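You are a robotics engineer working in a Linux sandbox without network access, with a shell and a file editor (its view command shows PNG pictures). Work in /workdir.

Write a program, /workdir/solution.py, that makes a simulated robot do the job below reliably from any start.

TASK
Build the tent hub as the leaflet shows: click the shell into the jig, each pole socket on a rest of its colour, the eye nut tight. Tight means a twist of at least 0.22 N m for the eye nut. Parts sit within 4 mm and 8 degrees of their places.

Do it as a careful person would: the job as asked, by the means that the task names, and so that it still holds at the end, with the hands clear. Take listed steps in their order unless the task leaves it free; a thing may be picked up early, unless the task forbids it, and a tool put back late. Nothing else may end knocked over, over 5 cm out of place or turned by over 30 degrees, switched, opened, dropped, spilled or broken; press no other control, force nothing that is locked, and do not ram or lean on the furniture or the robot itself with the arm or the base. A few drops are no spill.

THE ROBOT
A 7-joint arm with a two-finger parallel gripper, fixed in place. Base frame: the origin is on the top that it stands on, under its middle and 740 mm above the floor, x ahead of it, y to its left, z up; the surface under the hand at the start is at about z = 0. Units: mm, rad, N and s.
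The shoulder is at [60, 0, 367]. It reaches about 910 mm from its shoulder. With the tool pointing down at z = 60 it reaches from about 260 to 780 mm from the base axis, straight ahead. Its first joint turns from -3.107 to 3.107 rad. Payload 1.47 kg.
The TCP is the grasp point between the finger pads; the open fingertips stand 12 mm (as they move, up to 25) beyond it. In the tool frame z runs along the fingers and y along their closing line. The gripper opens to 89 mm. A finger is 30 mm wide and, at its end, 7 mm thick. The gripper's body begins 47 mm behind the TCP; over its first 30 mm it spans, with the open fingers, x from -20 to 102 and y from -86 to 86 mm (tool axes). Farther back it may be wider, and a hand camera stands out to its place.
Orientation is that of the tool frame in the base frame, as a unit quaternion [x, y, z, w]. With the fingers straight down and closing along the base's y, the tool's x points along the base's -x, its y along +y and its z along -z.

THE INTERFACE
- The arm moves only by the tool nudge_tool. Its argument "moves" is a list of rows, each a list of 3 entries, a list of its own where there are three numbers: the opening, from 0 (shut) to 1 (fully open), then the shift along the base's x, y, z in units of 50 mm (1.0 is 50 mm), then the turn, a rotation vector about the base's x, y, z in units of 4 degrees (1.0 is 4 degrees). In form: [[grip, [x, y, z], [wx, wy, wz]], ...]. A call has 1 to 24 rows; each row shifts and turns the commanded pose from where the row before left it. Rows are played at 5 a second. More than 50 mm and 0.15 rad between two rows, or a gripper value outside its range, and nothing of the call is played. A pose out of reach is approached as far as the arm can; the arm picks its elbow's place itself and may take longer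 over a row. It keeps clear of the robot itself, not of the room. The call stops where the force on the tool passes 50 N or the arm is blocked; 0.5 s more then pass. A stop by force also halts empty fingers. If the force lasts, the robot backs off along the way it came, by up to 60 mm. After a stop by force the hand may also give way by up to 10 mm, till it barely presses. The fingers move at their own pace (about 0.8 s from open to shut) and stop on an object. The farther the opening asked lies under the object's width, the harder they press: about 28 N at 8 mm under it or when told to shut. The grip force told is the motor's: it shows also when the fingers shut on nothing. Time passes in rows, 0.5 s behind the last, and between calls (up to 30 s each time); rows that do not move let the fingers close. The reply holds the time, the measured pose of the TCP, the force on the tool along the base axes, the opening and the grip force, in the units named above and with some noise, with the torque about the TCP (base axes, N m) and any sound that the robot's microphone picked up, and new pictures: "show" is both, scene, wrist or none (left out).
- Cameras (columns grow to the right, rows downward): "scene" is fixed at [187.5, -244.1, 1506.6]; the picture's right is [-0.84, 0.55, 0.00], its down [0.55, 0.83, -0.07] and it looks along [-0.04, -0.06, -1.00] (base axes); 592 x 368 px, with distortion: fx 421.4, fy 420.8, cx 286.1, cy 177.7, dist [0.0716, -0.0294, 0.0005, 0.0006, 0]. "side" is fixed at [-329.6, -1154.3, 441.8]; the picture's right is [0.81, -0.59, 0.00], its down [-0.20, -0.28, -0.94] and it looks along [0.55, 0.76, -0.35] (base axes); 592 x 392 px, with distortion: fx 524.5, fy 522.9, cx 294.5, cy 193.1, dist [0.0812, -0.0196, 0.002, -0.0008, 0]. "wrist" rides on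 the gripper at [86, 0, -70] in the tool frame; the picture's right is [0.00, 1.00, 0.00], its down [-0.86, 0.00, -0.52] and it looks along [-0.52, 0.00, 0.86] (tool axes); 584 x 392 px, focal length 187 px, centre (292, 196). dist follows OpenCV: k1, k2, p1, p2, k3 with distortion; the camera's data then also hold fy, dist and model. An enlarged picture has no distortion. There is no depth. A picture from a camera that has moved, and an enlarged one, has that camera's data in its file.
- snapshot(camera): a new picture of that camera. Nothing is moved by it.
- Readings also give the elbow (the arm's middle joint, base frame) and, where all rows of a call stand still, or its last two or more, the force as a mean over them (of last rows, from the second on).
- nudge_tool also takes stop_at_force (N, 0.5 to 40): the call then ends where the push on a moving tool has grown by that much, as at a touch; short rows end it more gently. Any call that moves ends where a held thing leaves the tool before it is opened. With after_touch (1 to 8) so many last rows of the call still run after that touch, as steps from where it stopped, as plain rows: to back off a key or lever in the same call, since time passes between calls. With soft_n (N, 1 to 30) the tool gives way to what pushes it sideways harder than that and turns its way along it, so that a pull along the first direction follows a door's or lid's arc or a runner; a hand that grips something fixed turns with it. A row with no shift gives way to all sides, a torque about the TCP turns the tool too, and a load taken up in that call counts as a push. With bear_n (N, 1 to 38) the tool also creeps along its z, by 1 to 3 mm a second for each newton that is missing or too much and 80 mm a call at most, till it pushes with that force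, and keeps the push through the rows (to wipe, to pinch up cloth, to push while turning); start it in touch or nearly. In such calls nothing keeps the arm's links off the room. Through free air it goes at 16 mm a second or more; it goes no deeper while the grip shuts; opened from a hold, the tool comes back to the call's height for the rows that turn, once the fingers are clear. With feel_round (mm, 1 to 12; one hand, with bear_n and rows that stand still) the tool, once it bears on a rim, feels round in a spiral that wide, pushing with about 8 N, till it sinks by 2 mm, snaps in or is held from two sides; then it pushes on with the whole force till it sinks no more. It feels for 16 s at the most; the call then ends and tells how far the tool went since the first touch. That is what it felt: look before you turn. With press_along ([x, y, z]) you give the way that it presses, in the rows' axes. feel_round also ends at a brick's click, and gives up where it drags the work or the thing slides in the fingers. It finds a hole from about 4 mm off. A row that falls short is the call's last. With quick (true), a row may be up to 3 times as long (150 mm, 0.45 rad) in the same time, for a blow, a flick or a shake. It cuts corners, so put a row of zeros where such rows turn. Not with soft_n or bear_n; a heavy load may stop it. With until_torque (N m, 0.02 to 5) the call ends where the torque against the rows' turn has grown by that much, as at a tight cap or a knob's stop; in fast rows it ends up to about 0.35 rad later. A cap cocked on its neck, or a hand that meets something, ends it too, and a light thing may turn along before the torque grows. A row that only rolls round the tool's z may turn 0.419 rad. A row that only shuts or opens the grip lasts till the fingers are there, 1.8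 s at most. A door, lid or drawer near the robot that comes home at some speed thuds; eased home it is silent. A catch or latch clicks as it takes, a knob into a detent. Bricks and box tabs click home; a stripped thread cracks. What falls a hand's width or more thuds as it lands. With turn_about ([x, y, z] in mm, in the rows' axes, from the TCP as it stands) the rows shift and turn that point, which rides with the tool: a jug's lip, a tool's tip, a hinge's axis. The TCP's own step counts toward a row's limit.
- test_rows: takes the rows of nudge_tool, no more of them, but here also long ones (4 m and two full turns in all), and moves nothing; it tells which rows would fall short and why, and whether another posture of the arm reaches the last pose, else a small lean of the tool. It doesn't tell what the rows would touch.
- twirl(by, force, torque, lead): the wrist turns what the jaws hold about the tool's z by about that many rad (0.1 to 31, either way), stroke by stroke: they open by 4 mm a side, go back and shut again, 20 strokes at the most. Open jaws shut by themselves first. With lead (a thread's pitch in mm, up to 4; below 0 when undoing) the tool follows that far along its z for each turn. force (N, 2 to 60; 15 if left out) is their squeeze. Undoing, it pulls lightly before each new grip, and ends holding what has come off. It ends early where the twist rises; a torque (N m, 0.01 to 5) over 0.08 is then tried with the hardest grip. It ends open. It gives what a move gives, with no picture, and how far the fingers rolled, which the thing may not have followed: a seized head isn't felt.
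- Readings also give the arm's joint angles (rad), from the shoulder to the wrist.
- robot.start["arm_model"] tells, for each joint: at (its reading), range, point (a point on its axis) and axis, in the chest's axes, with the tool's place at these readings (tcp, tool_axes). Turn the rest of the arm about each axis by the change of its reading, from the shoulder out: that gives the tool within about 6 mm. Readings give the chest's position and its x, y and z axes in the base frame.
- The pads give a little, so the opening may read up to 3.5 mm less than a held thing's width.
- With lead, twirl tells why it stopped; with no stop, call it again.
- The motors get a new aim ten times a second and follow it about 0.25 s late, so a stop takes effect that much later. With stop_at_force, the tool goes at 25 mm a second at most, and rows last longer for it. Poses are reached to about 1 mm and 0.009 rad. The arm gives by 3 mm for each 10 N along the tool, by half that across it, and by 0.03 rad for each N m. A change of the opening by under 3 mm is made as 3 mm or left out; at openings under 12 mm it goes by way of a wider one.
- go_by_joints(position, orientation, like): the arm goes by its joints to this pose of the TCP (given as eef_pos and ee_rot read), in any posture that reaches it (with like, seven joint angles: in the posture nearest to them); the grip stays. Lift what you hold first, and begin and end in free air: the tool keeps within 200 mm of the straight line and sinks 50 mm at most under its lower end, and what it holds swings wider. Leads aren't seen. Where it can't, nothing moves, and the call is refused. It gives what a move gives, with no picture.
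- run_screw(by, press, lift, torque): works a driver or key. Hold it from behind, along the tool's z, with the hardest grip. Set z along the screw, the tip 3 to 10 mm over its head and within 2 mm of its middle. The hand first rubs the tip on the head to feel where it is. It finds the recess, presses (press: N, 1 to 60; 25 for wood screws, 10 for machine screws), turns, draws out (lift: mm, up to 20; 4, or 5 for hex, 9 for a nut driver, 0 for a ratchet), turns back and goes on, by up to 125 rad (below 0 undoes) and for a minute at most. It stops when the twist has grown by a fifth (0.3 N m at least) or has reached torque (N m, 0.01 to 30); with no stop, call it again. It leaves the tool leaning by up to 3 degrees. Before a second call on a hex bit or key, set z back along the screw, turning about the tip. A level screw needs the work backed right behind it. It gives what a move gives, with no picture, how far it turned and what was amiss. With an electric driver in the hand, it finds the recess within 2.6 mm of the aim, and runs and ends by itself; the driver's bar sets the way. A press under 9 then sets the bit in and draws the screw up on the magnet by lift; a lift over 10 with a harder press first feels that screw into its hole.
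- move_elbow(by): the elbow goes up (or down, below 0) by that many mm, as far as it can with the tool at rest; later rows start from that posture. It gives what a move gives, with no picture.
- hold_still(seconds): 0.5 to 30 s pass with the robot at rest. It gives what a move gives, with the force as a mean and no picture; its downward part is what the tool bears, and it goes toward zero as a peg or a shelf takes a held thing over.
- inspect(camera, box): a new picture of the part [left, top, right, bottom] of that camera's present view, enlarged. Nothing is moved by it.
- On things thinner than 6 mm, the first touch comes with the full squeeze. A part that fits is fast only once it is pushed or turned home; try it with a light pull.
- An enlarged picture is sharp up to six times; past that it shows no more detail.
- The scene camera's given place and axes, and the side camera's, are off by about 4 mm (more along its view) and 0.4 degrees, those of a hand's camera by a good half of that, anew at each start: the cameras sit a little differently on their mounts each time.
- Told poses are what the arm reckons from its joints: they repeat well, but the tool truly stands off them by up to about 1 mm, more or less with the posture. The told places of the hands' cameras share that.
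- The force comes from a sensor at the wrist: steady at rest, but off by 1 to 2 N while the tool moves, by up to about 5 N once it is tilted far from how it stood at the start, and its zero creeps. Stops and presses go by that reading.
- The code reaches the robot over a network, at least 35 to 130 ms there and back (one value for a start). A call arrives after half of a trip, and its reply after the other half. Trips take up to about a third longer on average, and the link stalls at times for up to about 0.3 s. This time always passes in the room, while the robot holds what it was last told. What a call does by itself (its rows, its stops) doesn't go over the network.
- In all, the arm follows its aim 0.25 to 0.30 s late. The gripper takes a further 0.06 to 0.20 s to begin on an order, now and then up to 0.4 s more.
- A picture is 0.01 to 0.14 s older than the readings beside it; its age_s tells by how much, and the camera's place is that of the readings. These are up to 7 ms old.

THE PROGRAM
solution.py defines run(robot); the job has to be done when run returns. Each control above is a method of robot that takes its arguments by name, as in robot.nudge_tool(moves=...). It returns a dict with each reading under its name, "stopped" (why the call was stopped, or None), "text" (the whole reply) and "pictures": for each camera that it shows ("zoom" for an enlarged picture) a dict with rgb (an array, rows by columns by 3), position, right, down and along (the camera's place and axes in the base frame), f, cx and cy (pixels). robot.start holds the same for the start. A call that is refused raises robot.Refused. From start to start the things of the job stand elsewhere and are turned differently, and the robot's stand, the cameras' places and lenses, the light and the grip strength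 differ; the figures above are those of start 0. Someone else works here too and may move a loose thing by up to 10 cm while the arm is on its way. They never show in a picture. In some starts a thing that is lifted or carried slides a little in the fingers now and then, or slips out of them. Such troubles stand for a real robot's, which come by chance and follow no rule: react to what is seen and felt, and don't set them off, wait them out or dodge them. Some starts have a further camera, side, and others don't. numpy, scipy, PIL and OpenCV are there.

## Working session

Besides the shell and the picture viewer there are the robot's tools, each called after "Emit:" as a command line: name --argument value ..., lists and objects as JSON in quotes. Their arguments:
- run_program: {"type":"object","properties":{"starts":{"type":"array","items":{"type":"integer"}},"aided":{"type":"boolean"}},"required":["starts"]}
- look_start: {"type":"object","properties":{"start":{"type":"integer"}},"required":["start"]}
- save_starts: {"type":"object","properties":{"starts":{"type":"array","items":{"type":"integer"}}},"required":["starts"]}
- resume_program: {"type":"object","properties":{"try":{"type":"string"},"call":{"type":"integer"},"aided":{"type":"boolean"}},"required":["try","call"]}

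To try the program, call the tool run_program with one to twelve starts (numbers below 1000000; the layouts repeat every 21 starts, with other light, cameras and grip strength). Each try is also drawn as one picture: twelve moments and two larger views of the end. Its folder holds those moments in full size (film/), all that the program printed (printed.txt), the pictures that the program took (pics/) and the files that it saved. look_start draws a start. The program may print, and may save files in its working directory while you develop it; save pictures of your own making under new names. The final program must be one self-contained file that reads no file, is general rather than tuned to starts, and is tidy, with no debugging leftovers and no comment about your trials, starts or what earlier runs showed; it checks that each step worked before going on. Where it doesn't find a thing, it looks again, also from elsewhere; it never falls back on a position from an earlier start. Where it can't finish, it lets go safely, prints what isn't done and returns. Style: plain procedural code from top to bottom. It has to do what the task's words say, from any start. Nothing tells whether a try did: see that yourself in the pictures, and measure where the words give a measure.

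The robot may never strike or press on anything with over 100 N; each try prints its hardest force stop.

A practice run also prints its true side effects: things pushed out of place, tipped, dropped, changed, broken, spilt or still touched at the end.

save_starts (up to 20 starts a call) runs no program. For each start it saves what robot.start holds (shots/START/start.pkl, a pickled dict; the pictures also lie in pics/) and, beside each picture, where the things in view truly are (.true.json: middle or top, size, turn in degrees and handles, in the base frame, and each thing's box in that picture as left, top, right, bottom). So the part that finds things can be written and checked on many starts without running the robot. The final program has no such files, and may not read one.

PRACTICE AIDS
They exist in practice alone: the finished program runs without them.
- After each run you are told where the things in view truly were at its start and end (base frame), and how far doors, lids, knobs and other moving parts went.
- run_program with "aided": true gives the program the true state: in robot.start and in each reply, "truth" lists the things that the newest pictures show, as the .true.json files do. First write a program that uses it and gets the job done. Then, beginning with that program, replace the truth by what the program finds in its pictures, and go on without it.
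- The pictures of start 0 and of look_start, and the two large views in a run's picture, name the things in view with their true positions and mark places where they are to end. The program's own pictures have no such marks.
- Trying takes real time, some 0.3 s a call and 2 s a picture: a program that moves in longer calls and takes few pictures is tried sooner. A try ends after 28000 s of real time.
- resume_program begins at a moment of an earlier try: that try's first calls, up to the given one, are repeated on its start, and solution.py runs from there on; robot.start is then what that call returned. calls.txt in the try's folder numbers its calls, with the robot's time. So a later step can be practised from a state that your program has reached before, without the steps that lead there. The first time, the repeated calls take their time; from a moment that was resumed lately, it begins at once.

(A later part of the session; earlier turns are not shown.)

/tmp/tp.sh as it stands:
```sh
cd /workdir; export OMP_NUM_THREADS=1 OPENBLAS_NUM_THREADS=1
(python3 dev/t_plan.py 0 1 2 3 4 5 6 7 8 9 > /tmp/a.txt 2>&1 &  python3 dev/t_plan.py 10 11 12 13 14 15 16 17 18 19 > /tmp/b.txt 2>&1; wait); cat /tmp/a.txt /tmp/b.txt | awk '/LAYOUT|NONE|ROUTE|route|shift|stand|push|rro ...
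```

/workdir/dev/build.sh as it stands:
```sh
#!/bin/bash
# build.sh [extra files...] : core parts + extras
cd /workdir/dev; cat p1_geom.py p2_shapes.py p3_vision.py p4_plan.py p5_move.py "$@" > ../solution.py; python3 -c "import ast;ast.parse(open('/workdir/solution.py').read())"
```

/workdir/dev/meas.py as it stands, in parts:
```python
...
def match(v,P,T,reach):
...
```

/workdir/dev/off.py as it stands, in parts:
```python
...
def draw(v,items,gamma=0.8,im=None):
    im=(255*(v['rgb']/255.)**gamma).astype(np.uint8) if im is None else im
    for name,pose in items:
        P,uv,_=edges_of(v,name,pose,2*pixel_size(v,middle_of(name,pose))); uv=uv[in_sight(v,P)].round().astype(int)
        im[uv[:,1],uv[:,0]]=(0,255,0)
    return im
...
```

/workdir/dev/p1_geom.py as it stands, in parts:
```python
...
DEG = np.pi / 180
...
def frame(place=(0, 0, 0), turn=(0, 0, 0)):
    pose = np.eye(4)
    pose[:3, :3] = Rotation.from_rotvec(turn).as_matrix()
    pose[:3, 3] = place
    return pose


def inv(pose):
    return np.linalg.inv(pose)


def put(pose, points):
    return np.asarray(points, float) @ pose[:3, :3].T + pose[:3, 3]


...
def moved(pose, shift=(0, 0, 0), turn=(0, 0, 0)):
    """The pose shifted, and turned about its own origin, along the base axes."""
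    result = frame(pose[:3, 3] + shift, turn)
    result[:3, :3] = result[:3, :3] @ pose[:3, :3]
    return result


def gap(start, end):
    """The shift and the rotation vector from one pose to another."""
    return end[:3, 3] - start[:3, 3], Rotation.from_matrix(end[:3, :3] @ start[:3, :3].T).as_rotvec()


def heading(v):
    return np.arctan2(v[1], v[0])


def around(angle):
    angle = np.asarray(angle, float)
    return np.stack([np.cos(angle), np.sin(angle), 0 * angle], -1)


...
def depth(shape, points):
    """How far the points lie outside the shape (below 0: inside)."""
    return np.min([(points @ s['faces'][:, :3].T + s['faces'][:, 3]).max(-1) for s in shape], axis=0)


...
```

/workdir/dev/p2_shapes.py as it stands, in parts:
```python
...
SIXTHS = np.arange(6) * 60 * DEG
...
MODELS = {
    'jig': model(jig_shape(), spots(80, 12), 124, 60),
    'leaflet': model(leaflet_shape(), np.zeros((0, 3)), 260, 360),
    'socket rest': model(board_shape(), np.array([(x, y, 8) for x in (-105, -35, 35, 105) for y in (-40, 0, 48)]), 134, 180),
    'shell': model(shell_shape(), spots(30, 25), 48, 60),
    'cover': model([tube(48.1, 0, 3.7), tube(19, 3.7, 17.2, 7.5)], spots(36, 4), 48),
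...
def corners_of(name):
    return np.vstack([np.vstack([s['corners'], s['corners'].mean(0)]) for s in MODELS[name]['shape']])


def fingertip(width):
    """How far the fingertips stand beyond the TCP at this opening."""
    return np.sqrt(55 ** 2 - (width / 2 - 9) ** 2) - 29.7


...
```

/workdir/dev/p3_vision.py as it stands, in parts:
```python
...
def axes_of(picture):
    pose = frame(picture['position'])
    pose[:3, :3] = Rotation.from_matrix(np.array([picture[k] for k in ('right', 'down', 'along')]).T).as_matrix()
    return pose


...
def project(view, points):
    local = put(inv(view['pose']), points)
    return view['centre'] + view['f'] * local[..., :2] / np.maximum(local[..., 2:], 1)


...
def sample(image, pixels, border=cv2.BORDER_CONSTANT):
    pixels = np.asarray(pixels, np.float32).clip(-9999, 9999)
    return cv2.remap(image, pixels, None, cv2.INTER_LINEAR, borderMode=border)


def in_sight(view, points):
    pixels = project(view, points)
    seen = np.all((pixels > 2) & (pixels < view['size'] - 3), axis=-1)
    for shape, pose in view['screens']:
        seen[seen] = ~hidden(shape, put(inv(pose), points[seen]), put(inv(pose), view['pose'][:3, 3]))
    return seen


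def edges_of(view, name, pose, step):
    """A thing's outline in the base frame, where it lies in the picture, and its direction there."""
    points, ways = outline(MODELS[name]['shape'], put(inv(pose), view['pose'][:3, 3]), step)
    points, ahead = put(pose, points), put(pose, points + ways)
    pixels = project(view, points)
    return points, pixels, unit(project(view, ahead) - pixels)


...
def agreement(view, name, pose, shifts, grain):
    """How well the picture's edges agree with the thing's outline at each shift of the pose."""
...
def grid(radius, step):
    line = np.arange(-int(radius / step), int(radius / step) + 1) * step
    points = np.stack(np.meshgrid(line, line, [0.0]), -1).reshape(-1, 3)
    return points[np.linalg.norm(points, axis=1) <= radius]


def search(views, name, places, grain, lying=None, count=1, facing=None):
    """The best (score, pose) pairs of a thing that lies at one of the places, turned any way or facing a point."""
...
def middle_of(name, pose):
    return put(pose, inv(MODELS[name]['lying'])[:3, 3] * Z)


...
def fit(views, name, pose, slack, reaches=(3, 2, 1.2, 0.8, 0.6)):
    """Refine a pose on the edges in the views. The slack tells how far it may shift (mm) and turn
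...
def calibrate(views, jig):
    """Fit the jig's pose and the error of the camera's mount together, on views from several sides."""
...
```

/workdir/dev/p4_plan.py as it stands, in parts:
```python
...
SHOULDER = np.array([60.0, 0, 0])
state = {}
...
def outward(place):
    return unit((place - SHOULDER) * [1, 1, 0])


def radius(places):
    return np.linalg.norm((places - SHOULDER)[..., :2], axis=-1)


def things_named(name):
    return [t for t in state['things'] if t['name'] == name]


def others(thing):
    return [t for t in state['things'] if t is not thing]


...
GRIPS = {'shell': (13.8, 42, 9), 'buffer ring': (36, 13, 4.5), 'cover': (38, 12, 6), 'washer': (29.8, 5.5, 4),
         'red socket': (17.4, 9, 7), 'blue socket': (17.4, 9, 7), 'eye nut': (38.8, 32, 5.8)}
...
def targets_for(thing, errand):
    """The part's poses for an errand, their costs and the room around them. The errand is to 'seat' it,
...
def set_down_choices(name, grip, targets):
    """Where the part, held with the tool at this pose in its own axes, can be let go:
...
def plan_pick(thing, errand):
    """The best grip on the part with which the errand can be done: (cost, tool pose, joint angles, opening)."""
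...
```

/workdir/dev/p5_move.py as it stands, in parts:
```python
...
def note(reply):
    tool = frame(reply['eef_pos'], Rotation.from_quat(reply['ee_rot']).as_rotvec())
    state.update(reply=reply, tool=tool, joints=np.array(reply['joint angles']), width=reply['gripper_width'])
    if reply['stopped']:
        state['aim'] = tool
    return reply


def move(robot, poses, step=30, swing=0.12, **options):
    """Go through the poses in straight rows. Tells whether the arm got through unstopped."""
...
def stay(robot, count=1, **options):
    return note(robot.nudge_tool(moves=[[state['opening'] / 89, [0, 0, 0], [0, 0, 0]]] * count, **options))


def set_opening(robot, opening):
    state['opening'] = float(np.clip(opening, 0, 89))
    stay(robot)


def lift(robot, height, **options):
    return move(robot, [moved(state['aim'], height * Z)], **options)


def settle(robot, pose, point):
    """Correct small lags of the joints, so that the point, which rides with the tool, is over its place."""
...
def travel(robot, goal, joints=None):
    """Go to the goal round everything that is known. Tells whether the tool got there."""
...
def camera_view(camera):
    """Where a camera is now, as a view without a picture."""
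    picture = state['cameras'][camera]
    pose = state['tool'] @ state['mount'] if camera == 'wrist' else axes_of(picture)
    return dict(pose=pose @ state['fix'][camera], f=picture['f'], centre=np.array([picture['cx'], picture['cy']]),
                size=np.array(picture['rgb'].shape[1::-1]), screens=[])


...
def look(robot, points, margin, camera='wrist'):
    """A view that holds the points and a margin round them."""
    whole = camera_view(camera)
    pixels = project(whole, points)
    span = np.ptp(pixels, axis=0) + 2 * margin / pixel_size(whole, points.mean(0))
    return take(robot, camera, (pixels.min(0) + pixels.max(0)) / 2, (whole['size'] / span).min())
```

```bash
cd /workdir; cat > dev/p6_find.py <<'EOF'


# ---------------------------------------------------------------- knowing where things are

# The parts in the leaflet's order: how many there are, and the mark above which a sighting is trusted.
PARTS = {'shell': (1, 0.36), 'buffer ring': (1, 0.6), 'red socket': (2, 0.45), 'blue socket': (4, 0.45),
         'cover': (1, 0.66), 'washer': (1, 0.57), 'eye nut': (1, 0.41)}
FLAT = [20, 20, 0.05, 0.001, 0.001, 0.3]


def station(place, spin=0, pitch=0):
    """The tool pointing down, its camera turned by the spin from outward and raised by the pitch (degrees)."""
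    return (frame(place, (heading(outward(place)) + spin * DEG) * Z) @ frame(turn=np.pi * X) @ frame(turn=pitch * DEG * Y))


def jig_pose():
    return things_named('jig')[0]['pose']


def grounded(places):
    """The places, set on the table, the jig or the socket rest."""
    places = places * [1, 1, 0]
    for thing in things_named('jig') + things_named('socket rest'):
        plate = MODELS[thing['name']]['shape'][:1]
        places[depth(plate, put(inv(thing['pose']), places + Z)) < 0, 2] = plate[0]['corners'][:, 2].max()
    return places


def find_jig(robot):
    """Look for the jig from above the start, then from further places. Gives its rough pose and the views."""
    views = []
    lift(robot, max(380 - state['tool'][2, 3], 0))
    first = state['tool']
    for swing, inward in ((0, 0), (0, 1), (25, 1), (-25, 1), (55, 1), (-55, 1)):
        if inward:
            place = SHOULDER + put(frame(turn=swing * DEG * Z), 330 * outward(first[:3, 3])) + 420 * Z
            travel(robot, station(place, (heading(first[:3, 0]) - heading(outward(first[:3, 3]))) / DEG))
        views += [take(robot, camera, np.zeros(2), 1) for camera in ('scene', 'wrist')]
        fits = [fit([view], 'jig', pose, FLAT, (8, 5, 3, 2)) for view in views[-2:]
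                for _, pose in search([view], 'jig', grid(800, 6) + SHOULDER, 6)]
        if fits and max(good for _, good in fits) > 0.33:
            return max(fits, key=lambda result: result[1])[0], views
    raise RuntimeError('the jig was not found')


def learn_room(robot):
    """Find the jig and the leaflet, calibrate the wrist camera on the jig and read the colours of its rests."""
    jig, views = find_jig(robot)
    centre = jig[:3, 3]
    spin = np.angle(np.exp(1j * (heading(state['tool'][:3, 0]) - heading(outward(state['tool'][:3, 3]))))) / DEG
    travel(robot, station(centre + 380 * Z, spin))
    places = grid(300, 8)
    for spin, pitch in ((0, 18), (80, 15), (-80, 15), (150, 15)):
        travel(robot, station(centre + 380 * Z, spin, pitch))
        views += [take(robot, camera, np.zeros(2), 1) for camera in ('scene', 'wrist')]
        found = search(views[-5:], 'leaflet', centre + places[np.linalg.norm(places, axis=1) > 125], 8, facing=centre)
        leaflet = fit(views[-5:], 'leaflet', found[0][1], FLAT, (12, 8, 5, 3))[0]
        if max(quality(view, 'leaflet', leaflet) * share_seen(view, 'leaflet', leaflet) for view in views) > 0.33:
            break
    else:
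        raise RuntimeError('the leaflet was not found')
    state['things'] += [dict(name='leaflet', pose=leaflet), dict(name='jig', pose=jig)]

    close = []
    for spin, pitch, height in ((0, 18, 150), (-95, 0, 130), (95, 0, 130), (0, 0, 90)):
        if travel(robot, station(centre + height * Z, spin, pitch)):
            close.append(look(robot, put(jig, corners_of('jig')), 25))
    found = search(close, 'jig', centre + grid(36, 3), 3) if len(close) > 2 else []
    if found:
        jig, state['fix']['wrist'] = calibrate(close, found[0][1])
    if not found or np.median([quality(view, 'jig', jig) for view in close]) < 0.25:
        raise RuntimeError('the jig could not be measured')
    things_named('jig')[0]['pose'] = jig
    rests = put(jig, 104 * around(SIXTHS[:, None] + np.linspace(-0.12, 0.12, 7)) + 17 * Z)
    colours = np.sum([sample(view['rgb'], project(view, rests)) * in_sight(view, rests)[..., None] for view in close], (0, 2))
    reds = np.argsort(colours[:, 2] / colours[:, 0])[:2]
    state['rests'] = ['red socket' if i in reds else 'blue socket' for i in range(6)]


def missing():
    return [name for name, (count, _) in PARTS.items() if len(things_named(name)) < count]


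def overlaps(name, pose):
    """Whether a part at this pose would be where another one is known to be."""
    def inside(a, b):
        return np.mean(depth(MODELS[a[0]]['shape'], put(inv(a[1]) @ b[1], MODELS[b[0]]['painted'])) < 5) > 0.3
    return any(inside((t['name'], t['pose']), (name, pose)) or inside((name, pose), (t['name'], t['pose']))
               for t in state['things'] if t['name'] in PARTS)


def adopt(sightings, lowest):
    for mark, name, pose in sorted(sightings, key=lambda sighting: -sighting[0]):
        middle = middle_of(name, pose)
        doubted = any(name == other and np.linalg.norm((middle - place)[:2]) < 15 for other, place in state['doubted'])
        if mark > lowest + 0.1 * doubted and name in missing() and not overlaps(name, pose):
            state['things'].append(dict(name=name, pose=pose))
            if abs(middle[2]) < 12 and not grounded(middle[None])[0, 2]:
                state['table'].append(middle)


def scan(view):
    """Sightings of the missing parts in a view, as (mark, name, pose)."""
    places = jig_pose()[:3, 3] + grid(640, 3)
    places = places[(radius(places) < 950) & in_sight(view, places)]
    sightings = []
    for name in missing():
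        for score, pose in search([view], name, grounded(places), 3, count=2 * PARTS[name][0] + 1):
            pose, good = fit([view], name, pose, [5, 5, 0.3, 0.01, 0.01, 0.3], (4, 3, 2, 1.5))
            sightings.append(((score + good) / 2 - PARTS[name][1] - max(0.85 - share_seen(view, name, pose), 0), name, pose))
    return sightings


def find_board(view):
    """Keep the best sighting of the socket rest, which is in the way of the fingers."""
    places = grid(480, 6)
    for score, pose in search([view], 'socket rest', jig_pose()[:3, 3] + places[np.linalg.norm(places, axis=1) > 170], 6):
        pose, good = fit([view], 'socket rest', pose, FLAT, (8, 5, 3, 2))
        if (score + good) / 2 > max([0.42] + [t['mark'] for t in things_named('socket rest')]):
            state['things'] = [t for t in state['things'] if t['name'] != 'socket rest']
            state['things'].append(dict(name='socket rest', pose=pose, mark=(score + good) / 2))


def survey(robot):
    """Look over the table from above the jig, with one camera and then the other, till no part is missing."""
    centre, sightings = jig_pose()[:3, 3], []
    for spin, pitch, camera in ((0, 2, 'wrist'), (0, 22, 'wrist'), (0, -18, 'wrist'), (0, -18, 'scene'),
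                                (90, 10, 'wrist'), (-90, 10, 'wrist'), (-90, 10, 'scene'), (160, 10, 'wrist')):
        board_sure = state.get('surveyed') or any(t['mark'] > 0.55 for t in things_named('socket rest'))
        if not missing() and board_sure:
            break
        if not travel(robot, station(centre + 380 * Z, spin, pitch)):
            continue
        if not board_sure:
            find_board(take(robot, camera, np.zeros(2), 1))
        whole = camera_view(camera)
        if camera == 'wrist':
            tiles = [(whole['size'] * [x, 0.25], 2.1) for x in (0.5, 0.24, 0.76)]
        else:
            tiles = [(project(whole, centre) + [x, y], 2.7) for y in (0, -105, 105) for x in (-88, 88)]
        for pixel, zoom in tiles:
            if missing():
                sightings += scan(take(robot, camera, pixel, zoom))
                adopt(sightings, 0)
    adopt(sightings, -0.1)
    state['surveyed'] = True


def refit(view, thing, reach):
    """The best pose of a thing near where it was, and the quality of that fit."""
    name, pose = thing['name'], thing['pose']
    starts = [pose]
    if name == 'socket rest':
        starts = [pose @ frame(x * X, turn * Z) for x in (0, -41, 41) for turn in (0, np.pi)]
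    elif reach:
        starts += [p for _, p in search([view], name, grounded(middle_of(name, pose) + grid(reach, 2)), 2, count=3)]
    fits = [fit([view], name, start, [5, 5, 0.05, 0.002, 0.002, 0.3], (5, 3, 2, 1.2, 0.8)) for start in starts]
    pose, good = max(fits, key=lambda result: result[1])
    if name != 'socket rest':
        loose, better = fit([view], name, pose, [5, 5, 5, 0.2, 0.2, 0.2], (5, 4, 3, 2, 1.5, 1, 0.8))
        if better > good + 0.05:
            return loose, better
    return pose, good


def examine(robot, thing):
    """Look closely at a loose part and at its neighbours. A part that isn't there is forgotten."""
    name = thing['name']
    view = look(robot, put(thing['pose'], corners_of(name)), 40)
    pose, good = refit(view, thing, 30)
    if good < 0.28 or share_seen(view, name, pose) < 0.4:
        state['doubted'].append((name, middle_of(name, thing['pose'])))
        state['things'] = others(thing)
        return False
    thing['pose'] = pose
    for other in others(thing):
        if other['name'] in (*PARTS, 'socket rest') and not other.get('seated') and share_seen(view, other['name'], other['pose']) > 0.45:
            pose, good = refit(view, other, 0)
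            if good > 0.35:
                other['pose'] = pose
    return True


def examine_held(robot):
    """Measure how the held part sits in the fingers. Tells whether it was seen there."""
    name, pose = state['held']['name'], inv(state['grip'])
    view = look(robot, put(state['tool'] @ pose, corners_of(name)), 10)
    view.update(pose=inv(state['tool']) @ view['pose'], screens=[(view['screens'][-1][0], np.eye(4))])
    shifts, pad = grid(12, 1.5)[:, [0, 2, 1]], (fingertip(state['width']) - 5) * Z
    starts = []
    for pitch in np.arange(-24, 25, 6) * DEG:
        turned = frame(pad, pitch * Y) @ frame(-pad) @ pose
        scores = agreement(view, name, turned, shifts, 1.5)
        starts.append((scores.max(), moved(turned, shifts[scores.argmax()])))
    fits = [fit([view], name, start, [4, 1, 4, 0.03, 0.2, 0.08], (2.5, 1.5, 1, 0.7, 0.5))
            for start in (pose, max(starts, key=lambda start: start[0])[1])]
    pose, good = fits[fits[1][1] > fits[0][1] + 0.02]
    if good > 0.22:
        state['grip'] = inv(pose)
    return good > 0.22
EOF
cat >> dev/p3_vision.py <<'EOF'


def share_seen(view, name, pose):
    points = edges_of(view, name, pose, MODELS[name]['size'] / 10)[0]
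    return in_sight(view, points).sum() / max(len(points), 1)
EOF
cat > dev/p7_task.py <<'EOF'


# ---------------------------------------------------------------- handling the parts

HOVER = 58


def holding():
    return state['held'] is not None and abs(state['width'] - state['held_width']) < 5


def pick(robot, thing, errand):
    """Go over a part, look at it closely and take it. Tells whether it is in the hand."""
    for _ in range(4):
        _, pose, joints, opening = plan_pick(thing, errand)
        if pose is None:
            return False
        hover = moved(pose, HOVER * Z)
        shift, turn = gap(state['tool'], hover)
        if thing.get('fresh') and np.linalg.norm(shift) < 45 and np.linalg.norm(turn) < 0.5:
            break
        state['opening'] = opening
        if not travel(robot, hover, joints):
            continue
        stay(robot) if abs(state['width'] - opening) > 3 else None
        thing['fresh'] = examine(robot, thing)
        if not thing['fresh']:
            return False
    else:
        return False
    thing['fresh'] = False
    state['opening'] = opening
    move(robot, [hover])
    if abs(state['width'] - opening) > 1.5:
        stay(robot)
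    if move(robot, [moved(pose, 20 * Z)], 10, stop_at_force=6):
        settle(robot, moved(pose, 20 * Z), put(moved(pose, 20 * Z), 22 * Z))
        if not lift(robot, pose[2, 3] - state['tool'][2, 3], step=3, stop_at_force=5):
            lift(robot, 1)
    if state['tool'][2, 3] < pose[2, 3] + 4:
        set_opening(robot, 0)
        if abs(state['width'] - GRIPS[thing['name']][0]) < 4:
            part = inv(state['tool']) @ thing['pose']
            part[1, 3] -= put(part, GRIPS[thing['name']][1] * Z)[1]
            state.update(held=thing, held_width=state['width'], grip=inv(part))
            lift(robot, 35, step=10)
            return holding()
        set_opening(robot, opening)
    lift(robot, HOVER)
    return False


def let_go(robot):
    """Open the fingers and draw them up, noting where the part was left."""
    thing = state['held']
    thing['pose'] = state['tool'] @ inv(state['grip'])
    set_opening(robot, state['held_width'] + 9)
    state['held'] = None
    lift(robot, HOVER, step=12)


def carry(robot, errand):
    """Bring the held part over its target and measure it there. Gives the target, or None."""
    thing = state['held']
    targets, seen = targets_for(thing, errand), False
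    for _ in range(5):
        choices = set_down_choices(thing['name'], state['grip'], targets)
        if not choices or not holding():
            return None
        _, target, joints = min(choices, key=lambda choice: choice[0] + 0.5 * abs(choice[2][6] - state['joints'][6]))
        hover = moved(target @ state['grip'], HOVER * Z)
        shift, turn = gap(state['tool'], hover)
        if seen and np.linalg.norm(shift) < 25 and np.linalg.norm(turn) < 0.3:
            return target
        seen = travel(robot, hover, joints) and holding() and examine_held(robot)
    return None


def set_down(robot, target, entry, force):
    """Lower the held part till it stops, after lining it up at the entry height. Gives how high it stays over the target."""
    pose = target @ state['grip']
    above = moved(pose, entry * Z)
    move(robot, [moved(pose, HOVER * Z)])
    if move(robot, [above], 10, stop_at_force=8):
        settle(robot, above, target[:3, 3] + entry * Z)
        lift(robot, -entry - 1 - 0.3 * force, step=2, stop_at_force=force)
    return state['tool'][2, 3] - pose[2, 3]


def begin(robot):
    start = robot.start
    state.clear()
    note(start)
    state.update(arm=start['arm_model'], chest=frame(start['chest position']), aim=state['tool'], opening=89.0,
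                 held=None, refused=[], doubted=[], table=[], things=[dict(name='stand', pose=np.eye(4))],
                 cameras=start['pictures'], fix={camera: np.eye(4) for camera in start['pictures']},
                 mount=inv(state['tool']) @ axes_of(start['pictures']['wrist']))
EOF
cat > dev/x2.py <<'EOF'

def run(robot):
    begin(robot)
    learn_room(robot); print(state['rests'])
    survey(robot); TRUTH()
    thing=things_named('shell')[0]
    for i in range(3):
        if not pick(robot,thing,'seat'): continue
        examine_held(robot)
        target=carry(robot,'seat')
        if target is not None: break
        print('lost'); return
    look(robot,put(jig_pose(),corners_of('jig')),10)
    CHECKPOINT(robot,'shell over')
    for f in (5,):
        print('left',set_down(robot,target,14,f))
    for f in (10,20,30):
        lift(robot,-6-.3*f,step=1,stop_at_force=f); print('left',state['tool'][2,3]-(target@state['grip'])[2,3])
    let_go(robot); examine(robot,thing)
EOF
cat > dev/hooks.py <<'EOF'


# ---- development hooks
import pickle as _pickle, time as _time, re as _re
_LOG = []
_calls = [0]
_truth = {}
_say = open('trace.txt', 'w')
def SAY(*a): print(*a, file=_say, flush=True)
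def _p(pose): return '%s tilt %.1f yaw %.1f' % (pose[:3, 3].round(1), np.arccos(np.clip(abs(pose[2, 2]), 0, 1)) / DEG, heading(pose[:3, 0] if abs(pose[2,2])>.7 else pose[:3, 2]) / DEG)
_NAMES = {'hub shell': 'shell', 'hub cover': 'cover', 'thick washer': 'washer', 'red pole socket': 'red socket', 'blue pole socket': 'blue socket'}
def TRUTH():
    for t in state['things']: SAY('   thing', t['name'], _p(t['pose']), t.get('mark', ''))
def CHECKPOINT(robot, label):
    SAY('CHECKPOINT', label, 'call', _calls[0])
    _pickle.dump({k: v for k, v in state.items() if k not in ('reply',)}, open('cp%d.pkl' % _calls[0], 'wb'))
class _Robot:
    def __init__(self, robot): self.r = robot; self.start = robot.start; self.Refused = robot.Refused
    def __getattr__(self, name):
        def call(**kw):
            _calls[0] += 1
            try: r = getattr(self.r, name)(**kw)
            except self.r.Refused as e:
                SAY(_calls[0], name, 'REFUSED', e); raise
            if 'eef_pos' in r:
                extra = [l for l in r['text'].split('\n') if not _re.match(r"time_s|eef_pos|ee_rot|contact_f|torque:|gripper_w|grasp_f|joint|elbow|chest|stopped in|truth", l)]
                opts = {k: (np.round(v, 2) if np.ndim(v) else round(v, 2)) for k, v in kw.items() if k not in ('moves', 'position', 'orientation', 'like')}
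                SAY(_calls[0], name[:5], len(kw.get('moves', [])) or '', opts or '', 't%.0f' % r['time_s'], np.array(r['eef_pos']), 'F', r['contact_force'], 'T', r['torque'][2], 'w', r['gripper_width'], r['grasp_force'],
                    np.round(r['joint angles'], 2) if name == 'go_by_joints' else '', (r['stopped'] or '')[:60], ' | '.join(extra)[:300])
            for t in r.get('truth', []) if isinstance(r.get('truth'), list) else []:
                _truth.setdefault('all', {})[(t['name'], tuple(t['centre']))] = t
            if 'truth' in r: _truth['last'] = r['truth']
            return r
        return call
_take = take
def take(robot, camera, centre, zoom):
    v = _take(robot, camera, centre, zoom)
    _LOG.append(dict(camera=camera, call=_calls[0], tool=state['tool'].copy(), width=state['width'], pose=v['pose'].copy(), fix=state['fix'][camera].copy(),
                     f=v['f'], centre=v['centre'], joints=state['joints'], things=[dict(name=t['name'], pose=t['pose'].copy(), seated=t.get('seated')) for t in state['things']],
                     held=state['held'] and state['held']['name'], grip=state.get('grip'), truth=_truth.get('last')))
    SAY(_calls[0], 'picture', len(_LOG) - 1, camera, 'zoom %.1f' % zoom)
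    return v
def _wrap(name, before=None, after=None):
    f = globals()[name]
    def g(*a, **k):
        t0 = _time.process_time(); b = before(*a, **k) if before else None
        r = f(*a, **k)
        s = after(r, b, *a, **k) if after else ''
        if s is not None: SAY('  >', name, s, '(%.1fs)' % (_time.process_time() - t0))
        return r
    globals()[name] = g
_wrap('refit', None, lambda r, b, view, thing, reach: '%s q %.2f %s moved %s' % (thing['name'], r[1], _p(r[0]), (r[0] - thing['pose'])[:3, 3].round(1)))
_wrap('examine_held', lambda robot: inv(state['grip']), lambda r, b, robot: '%s %s %s change %s turn %s q %.2f' % (state['held']['name'], r, inv(state['grip'])[:3, 3].round(1), gap(b, inv(state['grip']))[0].round(1), (gap(b, inv(state['grip']))[1] / DEG).round(1), _lastq[0]))
_wrap('plan_pick', None, lambda r, b, thing, errand: '%s %s cost %.1f %s op %s' % (thing['name'], errand, r[0], r[1] is not None and _p(r[1]), r[3]))
_wrap('route', None, lambda r, b, *a: 'NONE' if r is None else None)
_wrap('survey', None, lambda r, b, robot: 'missing %s' % missing())
_wrap('learn_room', None, lambda r, b, robot: 'jig %s fix %s %s' % (_p(jig_pose()), state['fix']['wrist'][:3, 3].round(1), state['rests']))
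_lastq = [0]
_quality = quality
def quality(*a):
    _lastq[0] = _quality(*a); return _lastq[0]
_run = run
def run(robot):
    np.set_printoptions(precision=2, suppress=True, linewidth=200, legacy='1.25')
    try:
        _run(_Robot(robot))
    finally:
        _pickle.dump(dict(log=_LOG, state={k: v for k, v in state.items() if k not in ('cameras', 'reply')}), open('log.pkl', 'wb'))
EOF
sed -i 's/p5_move.py "\$@"/p5_move.py p6_find.py p7_task.py "$@"/' dev/build.sh; dev/build.sh x2.py hooks.py
```

```text
(no output)
```

Emit:
run_program --starts '[1]' --aided true

```text
start 1: the program crashed; ended at 110 s after 41 calls; force stops 0; side effects: hub shell is still touched; picture: runs/011_start1/film.png
truly, at the start (base frame, mm): buffer ring middle [621.0, -496.0, 9.0], turned -28.0 degrees; blue pole socket middle [130.0, 288.0, 9.0], turned 5.0 degrees; blue pole socket middle [316.0, -130.0, 9.0], turned 90.0 degrees; blue pole socket middle [288.0, 154.0, 17.0], turned -135.0 degrees; blue pole socket middle [267.0, -65.0, 9.0], turned 170.0 degrees; red pole socket middle [238.0, 160.0, 17.0], turned 45.0 degrees; red pole socket middle [468.0, 85.0, 9.0], turned 23.0 degrees; hub cover middle [697.0, -178.0, 9.0], turned -77.0 degrees; thick washer middle [836.0, -228.0, 4.0], turned -169.0 degrees; hub shell middle [376.0, -263.0, 33.0], turned -16.0 degrees; eye nut middle [672.0, -342.0, 9.0], turned -102.0 degrees; socket rest middle [283.0, 120.0, 9.0], turned -45.0 degrees; leaflet middle [699.0, 105.0, 133.0], turned -44.0 degrees
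truly, at the end (base frame, mm): buffer ring middle [621.0, -496.0, 9.0], turned -28.0 degrees; blue pole socket middle [130.0, 288.0, 9.0], turned 5.0 degrees; blue pole socket middle [316.0, -130.0, 9.0], turned 90.0 degrees; blue pole socket middle [288.0, 154.0, 17.0], turned -135.0 degrees; blue pole socket middle [267.0, -65.0, 9.0], turned 170.0 degrees; red pole socket middle [238.0, 160.0, 17.0], turned 45.0 degrees; red pole socket middle [468.0, 85.0, 9.0], turned 23.0 degrees; hub cover middle [697.0, -178.0, 9.0], turned -77.0 degrees; thick washer middle [836.0, -228.0, 4.0], turned -169.0 degrees; hub shell middle [376.0, -264.0, 68.0], turned -16.0 degrees; eye nut middle [672.0, -342.0, 9.0], turned -102.0 degrees; socket rest middle [283.0, 120.0, 9.0], turned -45.0 degrees
['blue socket', 'blue socket', 'blue socket', 'red socket', 'red socket', 'blue socket']
Traceback (most recent call last):
  File "solution.py", line 1264, in run
    _run(_Robot(robot))
    ~~~~^^^^^^^^^^^^^^^
  File "solution.py", line 1188, in run
    examine_held(robot)
    ~~~~~~~~~~~~^^^^^^^
  File "solution.py", line 1245, in g
    r = f(*a, **k)
  File "solution.py", line 1079, in examine_held
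    pose, good = fits[fits[1][1] > fits[0][1] + 0.02]
                 ~~~~^^^^^^^^^^^^^^^^^^^^^^^^^^^^^^^^
TypeError: list indices must be integers or slices, not numpy.bool
```

```bash
cd /workdir; ls dev; wc -l dev/*.py; cat dev/build.sh
```

```text
base0.py
build.sh
e1.py
e2.py
e3.py
e4.py
fix_start0.npy
hooks.py
meas.py
mont.py
off.py
p1_geom.py
p2_shapes.py
p3_vision.py
p4_plan.py
p5_move.py
p6_find.py
p7_task.py
t_plan.py
tr.py
truth.py
util.py
x1.py
x2.py
   39 dev/base0.py
   24 dev/e1.py
   11 dev/e2.py
   40 dev/e3.py
   31 dev/e4.py
   68 dev/hooks.py
   69 dev/meas.py
   19 dev/mont.py
   19 dev/off.py
  156 dev/p1_geom.py
   97 dev/p2_shapes.py
  211 dev/p3_vision.py
  325 dev/p4_plan.py
   93 dev/p5_move.py
  200 dev/p6_find.py
   97 dev/p7_task.py
   44 dev/t_plan.py
    9 dev/tr.py
    9 dev/truth.py
   45 dev/util.py
   42 dev/x1.py
   19 dev/x2.py
 1667 total
#!/bin/bash
# build.sh [extra files...] : core parts + extras
cd /workdir/dev; cat p1_geom.py p2_shapes.py p3_vision.py p4_plan.py p5_move.py p6_find.py p7_task.py "$@" > ../solution.py; python3 -c "import ast;ast.parse(open('/workdir/solution.py').read())"
```

```bash
cd /workdir; cat dev/p1_geom.py dev/p2_shapes.py
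```

```text
from itertools import product

import cv2
import numpy as np
from scipy.spatial import ConvexHull
from scipy.spatial.transform import Rotation

X, Y, Z = np.eye(3)
DEG = np.pi / 180


# ---------------------------------------------------------------- poses (4 x 4, mm)

def frame(place=(0, 0, 0), turn=(0, 0, 0)):
    pose = np.eye(4)
    pose[:3, :3] = Rotation.from_rotvec(turn).as_matrix()
    pose[:3, 3] = place
    return pose


def inv(pose):
    return np.linalg.inv(pose)


def put(pose, points):
    return np.asarray(points, float) @ pose[:3, :3].T + pose[:3, 3]


def unit(v):
    return v / (np.linalg.norm(v, axis=-1, keepdims=True) + 1e-12)


def moved(pose, shift=(0, 0, 0), turn=(0, 0, 0)):
    """The pose shifted, and turned about its own origin, along the base axes."""
    result = frame(pose[:3, 3] + shift, turn)
    result[:3, :3] = result[:3, :3] @ pose[:3, :3]
    return result


def gap(start, end):
    """The shift and the rotation vector from one pose to another."""
    return end[:3, 3] - start[:3, 3], Rotation.from_matrix(end[:3, :3] @ start[:3, :3].T).as_rotvec()


def heading(v):
    return np.arctan2(v[1], v[0])


def around(angle):
    angle = np.asarray(angle, float)
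    return np.stack([np.cos(angle), np.sin(angle), 0 * angle], -1)


# ---------------------------------------------------------------- shapes: lists of convex solids

def solid(points, **curves):
    hull = ConvexHull(points)
    return dict(faces=np.unique(hull.equations.round(5), axis=0), corners=hull.points[hull.vertices], **curves)


def block(points):
    hull = ConvexHull(points)
    lines = [hull.points[np.intersect1d(hull.simplices[i], hull.simplices[j])]
             for i, others in enumerate(hull.neighbors) for j in others
             if i < j and hull.equations[i, :3] @ hull.equations[j, :3] < 0.9]
    return solid(points, lines=lines)


def box(xs, ys, zs, pose=np.eye(4)):
    return block(put(pose, [(x, y, z) for x in xs for y in ys for z in zs]))


def prism(half, zs, angle):
    """An upright prism, mirrored about its x axis and turned by the angle."""
    return block(put(frame(turn=angle * Z), [(x, s * y, z) for x, y in half for s in (-1, 1) for z in zs]))


def tube(radius, low, high, hole=0):
    rim = radius * around(np.arange(24) * 15 * DEG)
    rims = [(r, z) for r in (radius, hole) if r for z in (low, high)]
    return solid(np.vstack([rim + low * Z, rim + high * Z]), rims=rims, side=(radius, low, high))


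def ball(radius, z):
    points = [np.cos(a) * around(b) + np.sin(a) * Z for a in np.arange(-75, 76, 30) * DEG for b in np.arange(8) * 45 * DEG]
    return solid(radius * np.array(points) + z * Z, ball=(radius, z))


def hoop(radius, wire, z):
    rim = (radius + wire) * around(np.arange(12) * 30 * DEG)[:, [0, 2, 1]] + z * Z
    return solid(np.vstack([rim - wire * Y, rim + wire * Y]), hoop=(radius, wire, z))


def depth(shape, points):
    """How far the points lie outside the shape (below 0: inside)."""
    return np.min([(points @ s['faces'][:, :3].T + s['faces'][:, 3]).max(-1) for s in shape], axis=0)


def hidden(shape, points, eye):
    """Which points the shape hides from the eye."""
    result = np.zeros(len(points), bool)
    for s in shape:
        if 'hoop' in s:
            continue
        near = points @ s['faces'][:, :3].T + s['faces'][:, 3] + 0.15
        rate = (eye - points) @ s['faces'][:, :3].T + 1e-9
        cross = -near / rate
        result |= np.where(rate < 0, cross, 0).max(1).clip(0) < np.where(rate > 0, cross, 1).min(1).clip(None, 1)
    return result


def outline(shape, eye, step):
    """Points and directions along the edges and contours that the eye sees, in the shape's axes."""
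    points, ways = [], []

    def line(a, b):
        count = int(np.linalg.norm(b - a) / step)
        points.append(a + np.outer((np.arange(count) + 0.5) / max(count, 1), b - a))
        ways.append(np.tile(unit(b - a), (count, 1)))

    def circle(radius, u, v):
        angles = np.linspace(0, 2 * np.pi, max(8, int(2 * np.pi * radius / step)), endpoint=False)[:, None]
        return radius * (np.cos(angles) * u + np.sin(angles) * v), np.cos(angles) * v - np.sin(angles) * u

    for s in shape:
        for a, b in s.get('lines', []):
            line(a, b)
        for radius, z in s.get('rims', []):
            rim, way = circle(radius, X, Y)
            points.append(rim + z * Z)
            ways.append(way)
        for centre, u, v in s.get('ovals', []):
            rim, way = circle(np.linalg.norm(u), unit(u), v / np.linalg.norm(u))
            points.append(rim + centre)
            ways.append(unit(way))
        if 'side' in s and np.hypot(*eye[:2]) > 1.5 * s['side'][0]:
            radius, low, high = s['side']
            for sign in (-1, 1):
                foot = radius * around(heading(eye) + sign * np.arccos(radius / np.hypot(*eye[:2])))
                line(foot + low * Z, foot + high * Z)
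        if 'ball' in s:
            radius, z = s['ball']
            sight = unit(eye - z * Z)
            u = unit(np.cross(sight, Z))
            rim, way = circle(radius, u, np.cross(sight, u))
            points.append(rim + z * Z)
            ways.append(way)
        if 'hoop' in s:
            radius, wire, z = s['hoop']
            rim, way = circle(radius, X, Z)
            for sign in (-1, 1):
                points.append(rim + z * Z + sign * wire * unit(np.cross(way, eye - rim - z * Z)))
                ways.append(way)
    points, ways = np.vstack(points), np.vstack(ways)
    seen = ~hidden(shape, points, eye)
    return points[seen], ways[seen]


# ---------------------------------------------------------------- the things of the job

SIXTHS = np.arange(6) * 60 * DEG


def jig_shape():
    rim = 124 * around((np.arange(24) + 0.5) * 15 * DEG)
    shape = [block(np.vstack([rim, rim + 12 * Z]))]
    recess = 17.9 * around((np.arange(7) + 0.5) * 60 * DEG) + 12 * Z
    shape[0]['lines'] += [recess[i:i + 2] for i in range(6)]
    prong = [(15.4, 16.3), (9.8, 16.3), (9.8, 24), (12.4, 28.4), (15.4, 28.4)]
    for angle in SIXTHS:
        turn = frame(turn=angle * Z)
        shape.append(box((98.3, 110.2), (-15.4, 15.4), (12, 16.3), turn))
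        shape += [block(put(turn, [(x, side * y, z) for x in (98.3, 110.2) for y, z in prong])) for side in (-1, 1)]
    return shape


def shell_shape():
    shape = [tube(17, 0, 10), tube(47.6, 10, 14), tube(6.9, 14, 49.5), tube(4, 49.5, 65.5)]
    for angle in SIXTHS + 30 * DEG:
        shape.append(prism([(35.9, 14), (43.8, 18.5), (47.2, 6.6)], (14, 32), angle))
        shape.append(prism([(19.8, 0), (35.6, 9.1)], (14, 29.2), angle))
    return shape


def leaflet_shape():
    """The leaning panel with its round drawings, its prop, and the wall behind it."""
    lean = frame(2 * Z, -29.7 * DEG * X)
    panel = box((-210.5, 210.5), (0, 3), (0, 304), lean)
    panel['lines'] = [line for line in panel['lines'] if put(inv(lean), line)[:, 1].max() < 1]
    panel['ovals'] = [(put(lean, [x, 0, z]), wide * X, high * lean[:3, 2]) for x, z, wide, high in (
        (-151, 228, 45.5, 32.5), (-50.5, 219.5, 42.5, 30), (-50.5, 235, 16, 14), (50.5, 211, 27.5, 23),
        (151, 219.5, 42.5, 30), (-151.5, 127, 35.5, 25), (-101.5, 50, 51, 36.5), (101, 47.5, 34.5, 34.5))]
    return [panel, solid([(x, y, z) for x in (-210, 210) for y, z in ((8, 0), (193, 0), (150, 255))]),
            solid(list(product((-500, 500), (200, 300), (0, 700))))]


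def board_shape():
    pegs = [box((x - 1.5, x + 1.5), (y - 3, y + 3), (8, 17))
            for y in (-17, 39) for nest in np.arange(-2.5, 3) * 41 for x in (nest - 11.2, nest + 11.2)]
    return [box((-122, 122), (-56, 56), (0, 8))] + pegs


def spots(radius, z):
    return radius * around(np.arange(12) * 30 * DEG + 0.2) + z * Z


def model(shape, painted, size, repeat=0, lying=np.eye(4)):
    """A thing's shape, points that show its colour, its radius, the turn after which it looks
    the same (0: any), and its pose when it lies on the table at the origin."""
    return dict(shape=shape, painted=painted, size=size, repeat=repeat * DEG, lying=lying)


SOCKET = model([tube(8.7, -16.7, 49, 5.5), tube(5, -40.2, -16.7), ball(9, -40.2)],
               np.outer(np.linspace(-10, 44, 12), Z), 49, 360, frame(9 * Z, 90 * DEG * Y))
MODELS = {
    'jig': model(jig_shape(), spots(80, 12), 124, 60),
    'leaflet': model(leaflet_shape(), np.zeros((0, 3)), 260, 360),
    'socket rest': model(board_shape(), np.array([(x, y, 8) for x in (-105, -35, 35, 105) for y in (-40, 0, 48)]), 134, 180),
    'shell': model(shell_shape(), spots(30, 25), 48, 60),
    'cover': model([tube(48.1, 0, 3.7), tube(19, 3.7, 17.2, 7.5)], spots(36, 4), 48),
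    'buffer ring': model([tube(18, 0, 16.3, 7.5)], spots(13, 16), 18),
    'red socket': SOCKET,
    'blue socket': SOCKET,
    'washer': model([tube(14.9, 0, 7.7, 4.5)], spots(10, 8), 15),
    'eye nut': model([tube(12, 0, 15), hoop(15.4, 4, 32)], spots(15.4, 0)[:, [0, 2, 1]] + 32 * Z, 27, 360,
                     frame([0, 25, 15], 104 * DEG * X)),
    'stand': model([box((-141, 137), (-130, 222), (68, 101)), tube(110, 0, 68), box((-10, 125), (-65, 65), (101, 400)),
                    box((-140, -60), (130, 210), (101, 1200))], np.zeros((0, 3)), 260),
}


def corners_of(name):
    return np.vstack([np.vstack([s['corners'], s['corners'].mean(0)]) for s in MODELS[name]['shape']])


def fingertip(width):
    """How far the fingertips stand beyond the TCP at this opening."""
    return np.sqrt(55 ** 2 - (width / 2 - 9) ** 2) - 29.7


def hand_shape(width):
    """The camera, the body, its plug, the flange, and three pieces for each finger."""
    tip, inner = fingertip(width), width / 2
    shape = [box((75, 108), (-14, 14), (-103, -66)),
             block([(s * x, t * y, z) for s in (-1, 1) for t in (-1, 1) for x, y, z in ((22, 52, -43), (39, 47, -150))]),
             box((-59, -30), (-16, 16), (-128, -84)), box((-42, 42), (-50, 50), (-200, -150))]
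    for side in (-1, 1):
        shape += [box((-15.5, 15.5), (side * inner, side * (inner + 7)), (tip - 46, tip)),
                  box((-10, 10), (side * (inner + 7), side * (inner + 13)), (tip - 56, tip - 12)),
                  block([(x, side * y, z) for x in (-10, 10) for y, z in (
                      (inner + 8, tip - 41), (inner + 18, tip - 43), (inner + 50, tip - 75), (inner + 5, tip - 70),
                      (50, -100))])]
    return shape
```

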